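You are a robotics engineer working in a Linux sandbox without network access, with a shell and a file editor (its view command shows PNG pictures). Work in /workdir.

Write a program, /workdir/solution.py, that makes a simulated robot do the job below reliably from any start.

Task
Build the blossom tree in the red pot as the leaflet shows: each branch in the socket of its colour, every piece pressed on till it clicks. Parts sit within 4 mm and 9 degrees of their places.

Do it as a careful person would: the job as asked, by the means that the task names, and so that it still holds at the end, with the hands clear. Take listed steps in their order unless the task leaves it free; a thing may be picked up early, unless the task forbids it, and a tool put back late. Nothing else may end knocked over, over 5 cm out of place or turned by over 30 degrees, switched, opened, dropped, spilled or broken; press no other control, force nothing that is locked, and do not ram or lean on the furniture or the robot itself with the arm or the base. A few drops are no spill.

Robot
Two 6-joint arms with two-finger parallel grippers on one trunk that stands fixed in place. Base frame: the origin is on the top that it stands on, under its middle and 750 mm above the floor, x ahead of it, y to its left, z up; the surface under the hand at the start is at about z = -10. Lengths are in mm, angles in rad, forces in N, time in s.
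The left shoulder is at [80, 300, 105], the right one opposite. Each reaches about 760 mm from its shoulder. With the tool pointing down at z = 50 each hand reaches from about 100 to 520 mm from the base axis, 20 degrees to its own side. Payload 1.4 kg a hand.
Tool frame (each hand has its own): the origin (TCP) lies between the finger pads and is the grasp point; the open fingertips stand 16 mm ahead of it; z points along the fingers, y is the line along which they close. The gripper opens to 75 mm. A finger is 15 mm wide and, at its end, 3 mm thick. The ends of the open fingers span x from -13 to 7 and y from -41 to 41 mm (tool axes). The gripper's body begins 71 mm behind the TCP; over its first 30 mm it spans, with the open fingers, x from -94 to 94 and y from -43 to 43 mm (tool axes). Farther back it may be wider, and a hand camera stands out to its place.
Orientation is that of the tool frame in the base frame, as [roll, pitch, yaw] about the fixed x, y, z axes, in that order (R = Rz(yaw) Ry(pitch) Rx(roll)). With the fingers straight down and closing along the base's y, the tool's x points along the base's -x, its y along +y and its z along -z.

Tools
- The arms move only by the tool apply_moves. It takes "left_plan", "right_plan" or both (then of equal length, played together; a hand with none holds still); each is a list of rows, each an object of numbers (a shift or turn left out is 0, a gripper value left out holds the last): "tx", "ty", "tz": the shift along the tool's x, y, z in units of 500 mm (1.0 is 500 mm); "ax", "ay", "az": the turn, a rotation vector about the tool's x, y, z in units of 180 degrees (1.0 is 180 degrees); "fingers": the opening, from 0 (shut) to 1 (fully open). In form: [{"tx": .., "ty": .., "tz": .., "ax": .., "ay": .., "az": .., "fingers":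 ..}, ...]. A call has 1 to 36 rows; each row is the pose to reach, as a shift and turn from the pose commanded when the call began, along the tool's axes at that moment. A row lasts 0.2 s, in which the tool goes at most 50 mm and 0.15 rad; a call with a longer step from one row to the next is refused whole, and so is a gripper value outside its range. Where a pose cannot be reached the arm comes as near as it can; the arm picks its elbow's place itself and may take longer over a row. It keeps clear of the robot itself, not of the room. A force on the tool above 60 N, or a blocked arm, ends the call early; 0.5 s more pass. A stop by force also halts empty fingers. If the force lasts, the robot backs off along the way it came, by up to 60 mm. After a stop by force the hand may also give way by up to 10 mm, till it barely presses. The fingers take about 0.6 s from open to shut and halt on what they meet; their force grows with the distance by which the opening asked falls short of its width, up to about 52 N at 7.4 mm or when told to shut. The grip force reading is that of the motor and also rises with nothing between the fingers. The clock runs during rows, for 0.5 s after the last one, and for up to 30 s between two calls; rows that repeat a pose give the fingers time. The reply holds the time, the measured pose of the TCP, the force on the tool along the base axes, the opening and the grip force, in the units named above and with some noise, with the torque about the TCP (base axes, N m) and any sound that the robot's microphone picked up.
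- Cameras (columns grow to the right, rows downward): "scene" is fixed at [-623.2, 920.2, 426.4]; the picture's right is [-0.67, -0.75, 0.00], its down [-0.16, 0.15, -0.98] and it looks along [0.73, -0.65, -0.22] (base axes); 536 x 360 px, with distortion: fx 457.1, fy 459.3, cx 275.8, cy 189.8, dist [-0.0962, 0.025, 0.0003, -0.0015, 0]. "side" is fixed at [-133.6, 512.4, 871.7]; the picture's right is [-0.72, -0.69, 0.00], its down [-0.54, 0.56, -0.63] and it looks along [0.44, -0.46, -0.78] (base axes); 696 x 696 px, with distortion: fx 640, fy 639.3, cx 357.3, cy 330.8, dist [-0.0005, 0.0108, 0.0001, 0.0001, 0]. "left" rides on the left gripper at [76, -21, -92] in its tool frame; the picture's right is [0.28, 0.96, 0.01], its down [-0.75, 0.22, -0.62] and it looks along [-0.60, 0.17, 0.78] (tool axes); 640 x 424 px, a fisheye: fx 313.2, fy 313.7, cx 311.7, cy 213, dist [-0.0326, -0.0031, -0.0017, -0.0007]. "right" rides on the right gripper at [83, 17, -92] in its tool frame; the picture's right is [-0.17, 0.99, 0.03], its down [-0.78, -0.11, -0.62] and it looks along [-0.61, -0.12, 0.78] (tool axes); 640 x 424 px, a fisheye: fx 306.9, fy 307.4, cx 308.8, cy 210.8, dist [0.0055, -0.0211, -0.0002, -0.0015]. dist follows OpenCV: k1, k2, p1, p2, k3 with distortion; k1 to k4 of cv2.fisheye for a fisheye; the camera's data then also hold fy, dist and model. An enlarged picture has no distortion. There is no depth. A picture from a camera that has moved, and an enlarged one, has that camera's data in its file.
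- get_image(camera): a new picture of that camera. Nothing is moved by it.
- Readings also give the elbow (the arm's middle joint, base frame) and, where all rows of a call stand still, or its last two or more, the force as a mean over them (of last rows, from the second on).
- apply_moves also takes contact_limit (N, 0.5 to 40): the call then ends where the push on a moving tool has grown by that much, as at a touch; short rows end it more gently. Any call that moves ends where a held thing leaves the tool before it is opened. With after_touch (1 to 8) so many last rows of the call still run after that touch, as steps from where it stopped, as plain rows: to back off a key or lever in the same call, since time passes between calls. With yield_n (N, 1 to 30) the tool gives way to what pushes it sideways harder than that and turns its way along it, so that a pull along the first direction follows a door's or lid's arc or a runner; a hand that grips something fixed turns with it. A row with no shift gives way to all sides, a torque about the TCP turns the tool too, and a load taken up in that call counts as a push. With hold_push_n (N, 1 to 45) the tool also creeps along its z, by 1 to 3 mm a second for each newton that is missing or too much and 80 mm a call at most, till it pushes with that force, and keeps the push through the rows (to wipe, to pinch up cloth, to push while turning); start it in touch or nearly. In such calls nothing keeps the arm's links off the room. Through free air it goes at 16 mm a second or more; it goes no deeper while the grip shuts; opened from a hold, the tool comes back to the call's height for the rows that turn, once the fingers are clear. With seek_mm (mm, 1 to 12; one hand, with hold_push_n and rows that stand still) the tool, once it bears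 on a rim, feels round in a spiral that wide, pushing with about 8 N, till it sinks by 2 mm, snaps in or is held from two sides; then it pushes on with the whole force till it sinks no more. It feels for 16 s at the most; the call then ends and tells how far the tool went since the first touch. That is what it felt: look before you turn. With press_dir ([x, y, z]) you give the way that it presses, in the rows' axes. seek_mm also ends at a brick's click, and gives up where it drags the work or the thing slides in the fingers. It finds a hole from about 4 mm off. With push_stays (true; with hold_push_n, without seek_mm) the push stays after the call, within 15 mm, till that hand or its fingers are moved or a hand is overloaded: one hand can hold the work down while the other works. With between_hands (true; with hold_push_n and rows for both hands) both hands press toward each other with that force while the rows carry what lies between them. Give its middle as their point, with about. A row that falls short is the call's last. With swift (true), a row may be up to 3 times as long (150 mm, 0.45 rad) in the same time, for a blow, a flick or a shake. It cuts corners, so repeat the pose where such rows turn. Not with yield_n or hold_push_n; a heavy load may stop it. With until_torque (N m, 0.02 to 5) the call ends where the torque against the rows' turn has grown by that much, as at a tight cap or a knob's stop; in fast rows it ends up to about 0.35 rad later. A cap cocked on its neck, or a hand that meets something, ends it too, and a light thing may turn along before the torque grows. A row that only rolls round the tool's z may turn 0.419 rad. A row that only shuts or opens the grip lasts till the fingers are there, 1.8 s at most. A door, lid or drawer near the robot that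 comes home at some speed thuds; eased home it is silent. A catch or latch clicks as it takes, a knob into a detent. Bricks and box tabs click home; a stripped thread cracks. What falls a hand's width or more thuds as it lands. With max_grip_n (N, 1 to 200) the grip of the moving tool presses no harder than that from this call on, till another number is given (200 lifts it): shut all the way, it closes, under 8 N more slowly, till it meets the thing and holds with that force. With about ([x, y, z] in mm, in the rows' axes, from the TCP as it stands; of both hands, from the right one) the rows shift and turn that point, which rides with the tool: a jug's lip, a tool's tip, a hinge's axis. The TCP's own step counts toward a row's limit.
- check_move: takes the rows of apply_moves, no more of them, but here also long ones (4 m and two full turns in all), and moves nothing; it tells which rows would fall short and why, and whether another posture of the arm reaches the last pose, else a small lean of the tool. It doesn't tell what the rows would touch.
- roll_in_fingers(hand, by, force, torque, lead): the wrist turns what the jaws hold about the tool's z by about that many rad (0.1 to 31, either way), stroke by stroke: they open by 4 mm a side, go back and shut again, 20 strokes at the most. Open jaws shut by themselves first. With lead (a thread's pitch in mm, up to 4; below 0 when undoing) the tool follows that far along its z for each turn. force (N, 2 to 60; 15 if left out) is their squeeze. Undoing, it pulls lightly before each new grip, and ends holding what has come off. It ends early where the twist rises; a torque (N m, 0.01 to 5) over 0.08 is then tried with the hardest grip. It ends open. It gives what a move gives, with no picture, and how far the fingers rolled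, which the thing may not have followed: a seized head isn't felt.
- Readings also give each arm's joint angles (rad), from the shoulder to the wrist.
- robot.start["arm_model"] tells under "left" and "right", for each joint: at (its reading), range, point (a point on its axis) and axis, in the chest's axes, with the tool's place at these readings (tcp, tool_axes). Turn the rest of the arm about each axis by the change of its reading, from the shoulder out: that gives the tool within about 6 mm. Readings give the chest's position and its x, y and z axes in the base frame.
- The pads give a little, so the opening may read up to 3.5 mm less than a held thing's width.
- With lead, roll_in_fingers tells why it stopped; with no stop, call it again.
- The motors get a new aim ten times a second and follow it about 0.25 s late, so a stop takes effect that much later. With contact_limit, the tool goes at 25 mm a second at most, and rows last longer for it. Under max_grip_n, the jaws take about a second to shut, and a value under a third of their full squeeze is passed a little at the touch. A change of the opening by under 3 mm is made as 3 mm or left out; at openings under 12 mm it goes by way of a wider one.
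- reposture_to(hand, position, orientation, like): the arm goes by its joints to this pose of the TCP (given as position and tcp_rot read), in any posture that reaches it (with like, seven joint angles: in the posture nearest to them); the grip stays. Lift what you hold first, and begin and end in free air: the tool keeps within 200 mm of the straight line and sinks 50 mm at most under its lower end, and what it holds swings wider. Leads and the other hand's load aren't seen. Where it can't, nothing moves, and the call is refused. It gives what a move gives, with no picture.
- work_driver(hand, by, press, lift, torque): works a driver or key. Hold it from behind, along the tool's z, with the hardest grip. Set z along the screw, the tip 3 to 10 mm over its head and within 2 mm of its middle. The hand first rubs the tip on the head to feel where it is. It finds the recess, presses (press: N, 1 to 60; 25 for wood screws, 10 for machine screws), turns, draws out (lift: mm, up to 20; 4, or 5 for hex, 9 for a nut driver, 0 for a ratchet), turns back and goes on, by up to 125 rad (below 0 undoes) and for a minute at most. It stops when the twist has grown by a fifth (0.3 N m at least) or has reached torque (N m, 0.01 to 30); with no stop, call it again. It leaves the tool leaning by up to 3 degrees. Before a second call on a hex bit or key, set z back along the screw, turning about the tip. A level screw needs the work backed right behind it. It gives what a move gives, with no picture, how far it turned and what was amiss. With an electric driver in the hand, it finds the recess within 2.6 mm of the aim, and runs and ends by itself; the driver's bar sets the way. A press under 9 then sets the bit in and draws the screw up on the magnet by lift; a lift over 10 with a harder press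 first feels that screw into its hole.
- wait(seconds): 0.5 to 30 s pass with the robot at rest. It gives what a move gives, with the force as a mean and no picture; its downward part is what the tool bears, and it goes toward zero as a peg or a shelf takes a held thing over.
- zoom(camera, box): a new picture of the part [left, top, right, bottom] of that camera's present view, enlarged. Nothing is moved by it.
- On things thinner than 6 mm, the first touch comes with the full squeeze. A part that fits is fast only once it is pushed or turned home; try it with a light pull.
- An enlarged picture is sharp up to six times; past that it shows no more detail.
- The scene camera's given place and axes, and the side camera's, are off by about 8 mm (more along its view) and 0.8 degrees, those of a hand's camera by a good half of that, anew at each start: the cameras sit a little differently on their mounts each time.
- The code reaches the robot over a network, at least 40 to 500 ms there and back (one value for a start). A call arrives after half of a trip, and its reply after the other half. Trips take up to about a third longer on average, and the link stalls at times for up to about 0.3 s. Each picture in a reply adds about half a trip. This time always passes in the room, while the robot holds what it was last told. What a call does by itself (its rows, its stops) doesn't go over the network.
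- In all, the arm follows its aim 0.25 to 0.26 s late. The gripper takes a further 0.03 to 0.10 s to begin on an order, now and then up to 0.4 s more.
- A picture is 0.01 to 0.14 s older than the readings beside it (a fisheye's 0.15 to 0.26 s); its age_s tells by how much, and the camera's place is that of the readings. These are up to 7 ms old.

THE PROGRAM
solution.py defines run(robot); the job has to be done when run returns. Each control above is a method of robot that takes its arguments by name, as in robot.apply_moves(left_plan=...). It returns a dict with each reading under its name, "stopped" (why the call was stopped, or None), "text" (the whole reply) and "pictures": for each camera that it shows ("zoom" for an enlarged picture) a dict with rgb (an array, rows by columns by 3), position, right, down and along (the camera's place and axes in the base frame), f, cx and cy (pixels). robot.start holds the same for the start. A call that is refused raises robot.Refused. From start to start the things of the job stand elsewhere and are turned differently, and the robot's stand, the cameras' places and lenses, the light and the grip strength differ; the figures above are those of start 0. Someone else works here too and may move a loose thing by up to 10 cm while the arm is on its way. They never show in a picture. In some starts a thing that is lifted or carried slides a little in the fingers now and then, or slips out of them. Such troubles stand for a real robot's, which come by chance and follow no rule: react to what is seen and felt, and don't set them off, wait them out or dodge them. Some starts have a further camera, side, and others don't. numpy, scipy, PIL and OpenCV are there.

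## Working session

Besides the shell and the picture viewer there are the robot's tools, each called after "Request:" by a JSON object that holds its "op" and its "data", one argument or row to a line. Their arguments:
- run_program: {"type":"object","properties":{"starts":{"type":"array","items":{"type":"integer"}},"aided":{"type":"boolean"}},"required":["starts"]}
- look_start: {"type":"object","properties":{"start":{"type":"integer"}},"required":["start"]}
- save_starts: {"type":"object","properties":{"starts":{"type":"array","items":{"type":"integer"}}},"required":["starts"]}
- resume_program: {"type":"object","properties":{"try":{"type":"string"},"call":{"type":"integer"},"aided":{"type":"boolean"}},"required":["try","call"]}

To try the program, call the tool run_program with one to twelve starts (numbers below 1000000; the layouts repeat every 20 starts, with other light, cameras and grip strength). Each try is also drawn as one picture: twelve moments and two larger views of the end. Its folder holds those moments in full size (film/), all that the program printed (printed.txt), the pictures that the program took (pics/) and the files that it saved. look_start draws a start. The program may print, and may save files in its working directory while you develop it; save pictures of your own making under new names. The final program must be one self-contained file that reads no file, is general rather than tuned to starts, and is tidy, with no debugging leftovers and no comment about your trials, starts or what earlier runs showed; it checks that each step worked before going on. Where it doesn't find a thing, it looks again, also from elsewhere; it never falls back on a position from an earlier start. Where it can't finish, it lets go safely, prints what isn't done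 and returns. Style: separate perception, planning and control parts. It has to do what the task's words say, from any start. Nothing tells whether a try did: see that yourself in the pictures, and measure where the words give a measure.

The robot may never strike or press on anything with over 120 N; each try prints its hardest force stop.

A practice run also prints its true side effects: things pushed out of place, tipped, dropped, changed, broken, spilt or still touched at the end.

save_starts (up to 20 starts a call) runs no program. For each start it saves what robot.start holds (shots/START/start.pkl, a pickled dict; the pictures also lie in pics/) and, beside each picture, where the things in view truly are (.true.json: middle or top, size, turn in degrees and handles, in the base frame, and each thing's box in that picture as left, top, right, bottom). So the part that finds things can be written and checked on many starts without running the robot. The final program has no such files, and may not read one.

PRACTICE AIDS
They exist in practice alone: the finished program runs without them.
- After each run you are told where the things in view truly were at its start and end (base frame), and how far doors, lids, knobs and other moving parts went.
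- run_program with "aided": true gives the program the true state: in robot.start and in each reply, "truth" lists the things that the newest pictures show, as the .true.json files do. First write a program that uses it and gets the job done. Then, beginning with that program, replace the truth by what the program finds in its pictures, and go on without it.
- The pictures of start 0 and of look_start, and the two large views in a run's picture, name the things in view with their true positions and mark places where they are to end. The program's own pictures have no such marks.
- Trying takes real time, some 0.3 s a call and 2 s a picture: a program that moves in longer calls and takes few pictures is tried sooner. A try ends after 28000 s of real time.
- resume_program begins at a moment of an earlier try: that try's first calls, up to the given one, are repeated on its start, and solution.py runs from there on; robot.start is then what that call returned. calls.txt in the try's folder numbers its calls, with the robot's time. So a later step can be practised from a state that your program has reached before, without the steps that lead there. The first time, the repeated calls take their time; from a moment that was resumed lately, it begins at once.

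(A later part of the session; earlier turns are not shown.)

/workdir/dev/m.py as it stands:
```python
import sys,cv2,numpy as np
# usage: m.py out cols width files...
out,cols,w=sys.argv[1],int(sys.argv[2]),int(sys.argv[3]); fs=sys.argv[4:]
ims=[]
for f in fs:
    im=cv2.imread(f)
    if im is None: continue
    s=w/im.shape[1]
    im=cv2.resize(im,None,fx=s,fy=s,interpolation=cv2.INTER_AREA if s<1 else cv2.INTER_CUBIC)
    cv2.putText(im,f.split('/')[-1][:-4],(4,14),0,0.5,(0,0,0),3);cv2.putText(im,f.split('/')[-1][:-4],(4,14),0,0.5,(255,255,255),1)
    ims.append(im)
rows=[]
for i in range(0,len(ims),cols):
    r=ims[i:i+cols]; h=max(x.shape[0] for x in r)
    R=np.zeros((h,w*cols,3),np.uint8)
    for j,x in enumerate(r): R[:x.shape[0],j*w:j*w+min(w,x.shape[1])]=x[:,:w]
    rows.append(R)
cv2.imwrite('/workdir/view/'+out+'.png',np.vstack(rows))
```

View /workdir/runs/067_start1029/film.png

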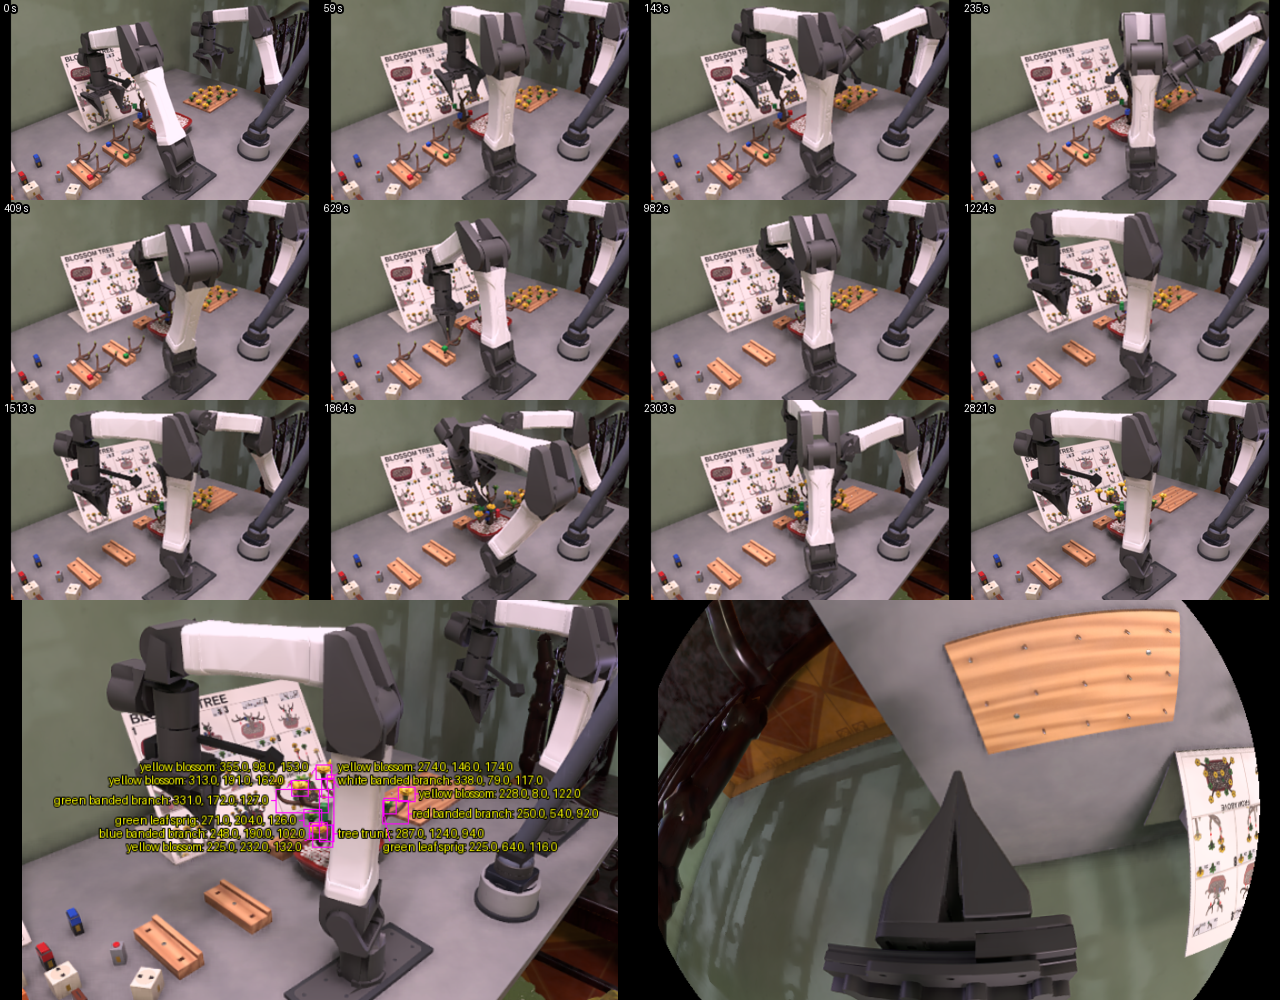

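```bash
cd /workdir; grep -nE "open\(|imwrite|imread|pickle|np\.save|np\.load|truth|json|TODO|debug|trial|start [0-9]|^import|^from" solution.py; echo ---; grep -n "print(" solution.py; echo ---; grep -n -B22 -A6 "is not where it was" solution.py; grep -n -B12 -A3 "does not go on" solution.py;  grep -n -B10 -A3 "the arm fell short" solution.py; sed -n 1,25p solution.py
```

```text
6:import re
7:from contextlib import ExitStack, contextmanager, suppress
8:from copy import copy
9:from functools import cache, partial
10:from itertools import product
11:from operator import itemgetter
13:import cv2
14:import numpy as np
15:from scipy.interpolate import CubicSpline
16:from scipy.linalg import block_diag
17:from scipy.ndimage import gaussian_filter, map_coordinates
18:from scipy.spatial.distance import cdist
19:from scipy.spatial.transform import Rotation
1109:        trials = frames[:, None] @ middle @ small_pose(steps) @ inverse(middle)
1110:        scores = rate(trials, stride)
1111:        frames = trials[np.arange(len(frames)), scores.argmax(1)][np.argsort(-scores.max(1))]
1863:        # The first updates were linearised far from the truth, so the pictures are taken in anew.
2225:        trial, best = copy(part), (0.0, None, None)
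2228:            for trial.thing in sorted(part.loose(), key=lambda f: norm(f.centre() - corner)):
2229:                rating = self.best_grip(hand, trial)[0]
2230:                best = max(best, (rating, trial.thing, hand), key=first)
2249:        hands, carrier, trial = self.crew.hands, self.crew.carrier(part.thing), copy(part)
2255:        for trial.thing in part.loose():
2256:            picking = np.maximum(picking, by_tilt(self.rate_picking, trial))
---
2842:                print(f"{part.name}: {error}")
2869:        print(f"Stopped: {trouble}.")
2870:        print("Not done:", ", ".join(part.name for part in builder.todo) or "the whole tree")
---
2421-        thing.turn_known = best > 0
2422-        return thing.turn_known
2423-
2424-    def approach(self, hand, part):
2425-        """Brings the open fingers near a thing, looking at it on the way; gives the grip."""
2426-        crew, thing, hoped = self.crew, part.thing, 0.0
2427-        crew.park(crew.other(hand))
2428-        for share in (1.0, 0.45, 0.45, 0.45):
2429-            rating, grip = self.chooser.best_grip(hand, part)
2430-            if rating <= 0.3 * hoped:
2431-                raise Cramped(f"there is too little room to grip the {thing.name}")
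2432-            hoped, tool = rating, thing.pose() @ grip
2433-            _, way = way_out(crew.space(hand, opening=part.opening), tool, 2.0)
2434-            if share == 1 or rows_needed(hand.arm.pose(), pose(at=way) @ tool) > 0.7:
2435-                crew.reach(hand, pose(at=way) @ tool, opening=part.opening)
2436-            if share < 1:
2437-                hand.line(pose(at=share * way) @ tool)
2438-            if not self.see(hand, part, [0.5, 0.5, 0.2], 0.5 * DEG):
2439-                break
2440-            change = inverse(tool) @ thing.pose() @ grip
2441-            if share < 1 and norm(change[:3, 3]) < 4 and norm(turn_vector(change)) < 4 * DEG:
2442-                return grip
2443:        raise Trouble(f"the {thing.name} is not where it was")
2444-
2445-    def pick(self, hand, part):
2446-        thing, arm, part.earlier_clicks = part.thing, hand.arm, np.inf
2447-        grip = self.approach(hand, part)
2448-        thing.taken_from, thing.turn_known = thing.taken_from + [thing.pose()], False
2449-        hand.line(thing.pose() @ grip)
2547-            if part.height() > 4 and part.rest is None:
2548-                wobble = (3 + misses) * DEG
2549-                hand.feel_down(part.tool_at(part.height()), part.tool_at(0), 0.5, seat, wobble)
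2550-            if part.height() < (4 if part.holder else depth / 2) or part.rest is not None:
2551-                if not part.clicked():
2552-                    hand.press(seat, part.held_forces, part.give, part.stir)
2553-                if part.clicked() or not part.holder:
2554-                    return
2555-                part.held_forces = ()
2556-                measure(1.0)
2557-                if part.sits():
2558-                    return
2559:        raise BadGrip(f"the {part.name} does not go on")
2560-
2561-    def release(self, hand, part):
2562-        part.thing.hand_to(part.holder)
1540-        stopped = self.reply["stopped"]
1541-        short = "".join(str(text) for key, text in self.reply.items() if "out of reach" in key)
1542-        if not stopped and not short:
1543-            return
1544-        if not self.take_aim_anew() and not stopped:
1545-            # The arm still aims near the row that fell short, and may be pressing on something.
1546-            self.aim = aims[int(re.findall(r"\d+", f"{short} 0")[0]) - 1]
1547-            self.apply(np.linspace(self.aim, joints_for(self.measured()), 8)[1:])
1548-            self.take_aim_anew()
1549-        if stopped or rows_needed(self.measured(), tool_pose(aims[-1])) > 0.6:
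1550:            raise Trouble(stopped or "the arm fell short")
1551-
1552-    def take_aim_anew(self):
1553-        """Makes the commanded pose a known one again, after a move that did not run as told."""
"""Builds the blossom tree in the red pot.

Parts of this file: geometry, the robot's and the kit's shapes, perception, planning, control
and the job itself.  Lengths are in mm, angles in rad and forces in N.
"""
import re
from contextlib import ExitStack, contextmanager, suppress
from copy import copy
from functools import cache, partial
from itertools import product
from operator import itemgetter

import cv2
import numpy as np
from scipy.interpolate import CubicSpline
from scipy.linalg import block_diag
from scipy.ndimage import gaussian_filter, map_coordinates
from scipy.spatial.distance import cdist
from scipy.spatial.transform import Rotation

# ======================================================================================
# Geometry
# ======================================================================================

DEG = np.pi / 180
```

```bash
cd /workdir; for s in 861 882 924; do echo == $s; ls runs/067_start$s/pics | wc -l; ls runs/067_start$s/pics | grep -v json | sed 's/^[0-9]*_//' | sort | uniq -c; grep -n get_image runs/067_start$s/calls.txt | awk '{printf "%s(%s) ", $1, $2}'; echo; done
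```

```text
== 861
604
      2 left.png
      2 right.png
      1 scene.png
      1 side.png
    296 zoom.png
1:1(0.2) 2:2(0.7) 
== 882
530
      2 left.png
      2 right.png
      1 scene.png
      1 side.png
    259 zoom.png
1:1(0.1) 2:2(0.3) 
== 924
564
      2 left.png
      2 right.png
      1 scene.png
      1 side.png
    276 zoom.png
1:1(0.2) 2:2(0.8) 
```

```bash
cd /workdir/dev; rm -f ../view/a.png; python3 m.py a 4 450 $(for s in 861 882 924; do ls /workdir/runs/067_start$s/film/*.png | sed -n '8,11p'; done); ls -la ../view/a.png
```

```text
-rw-r--r-- 1 agent agent 2057792 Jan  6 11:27 ../view/a.png
```

View /workdir/view/a.png

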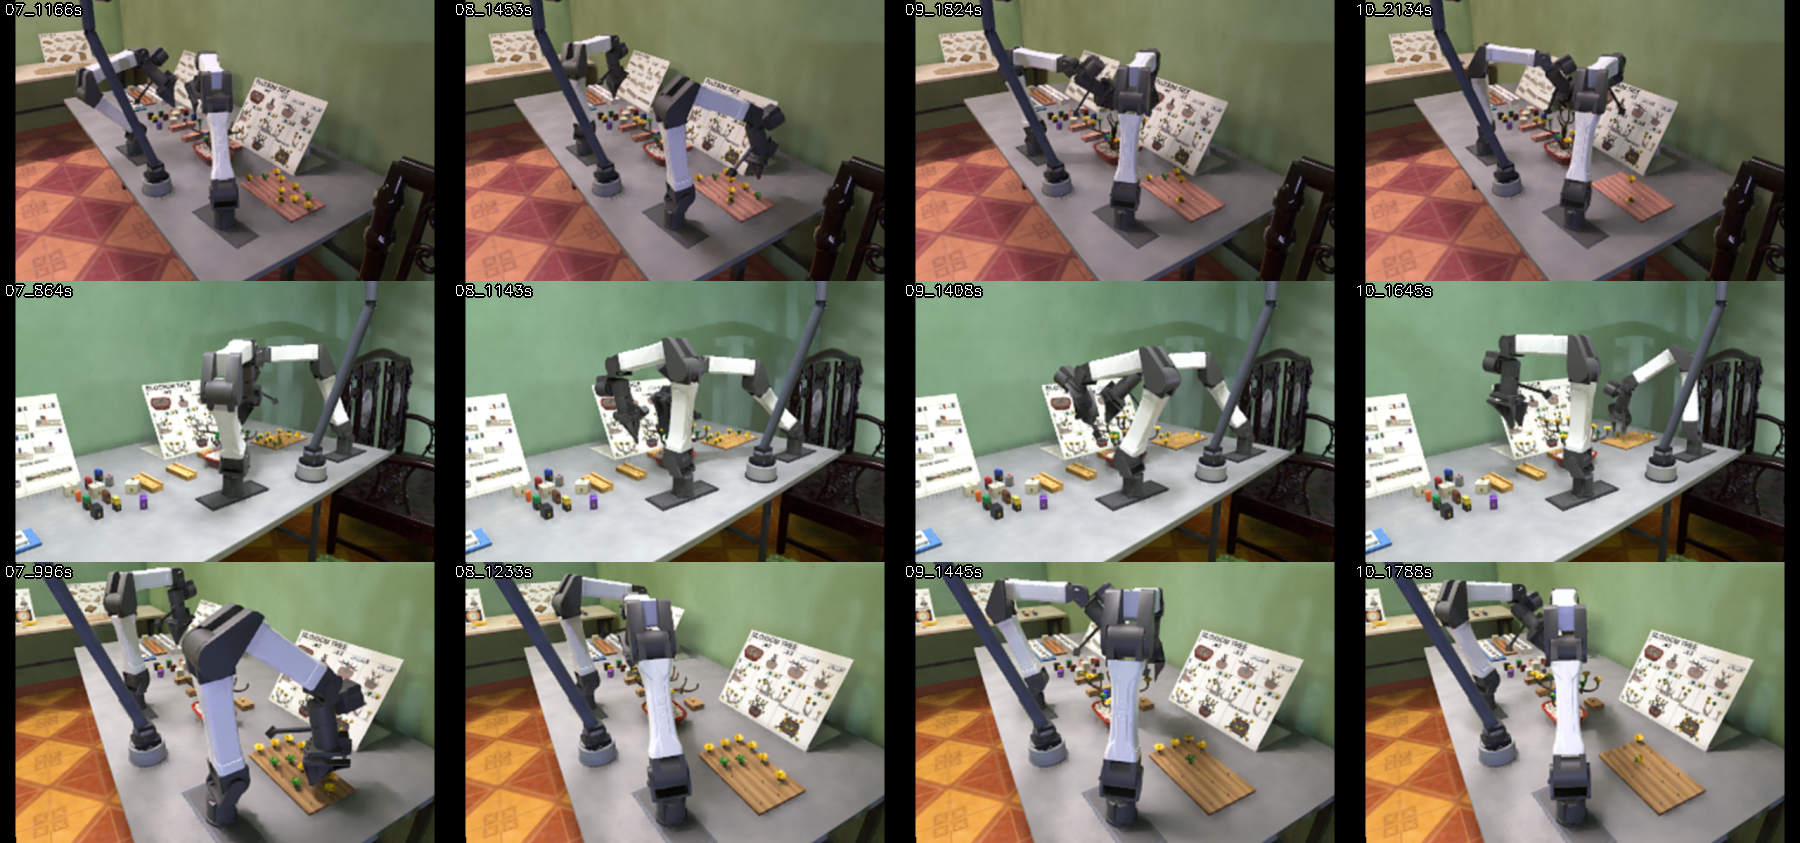

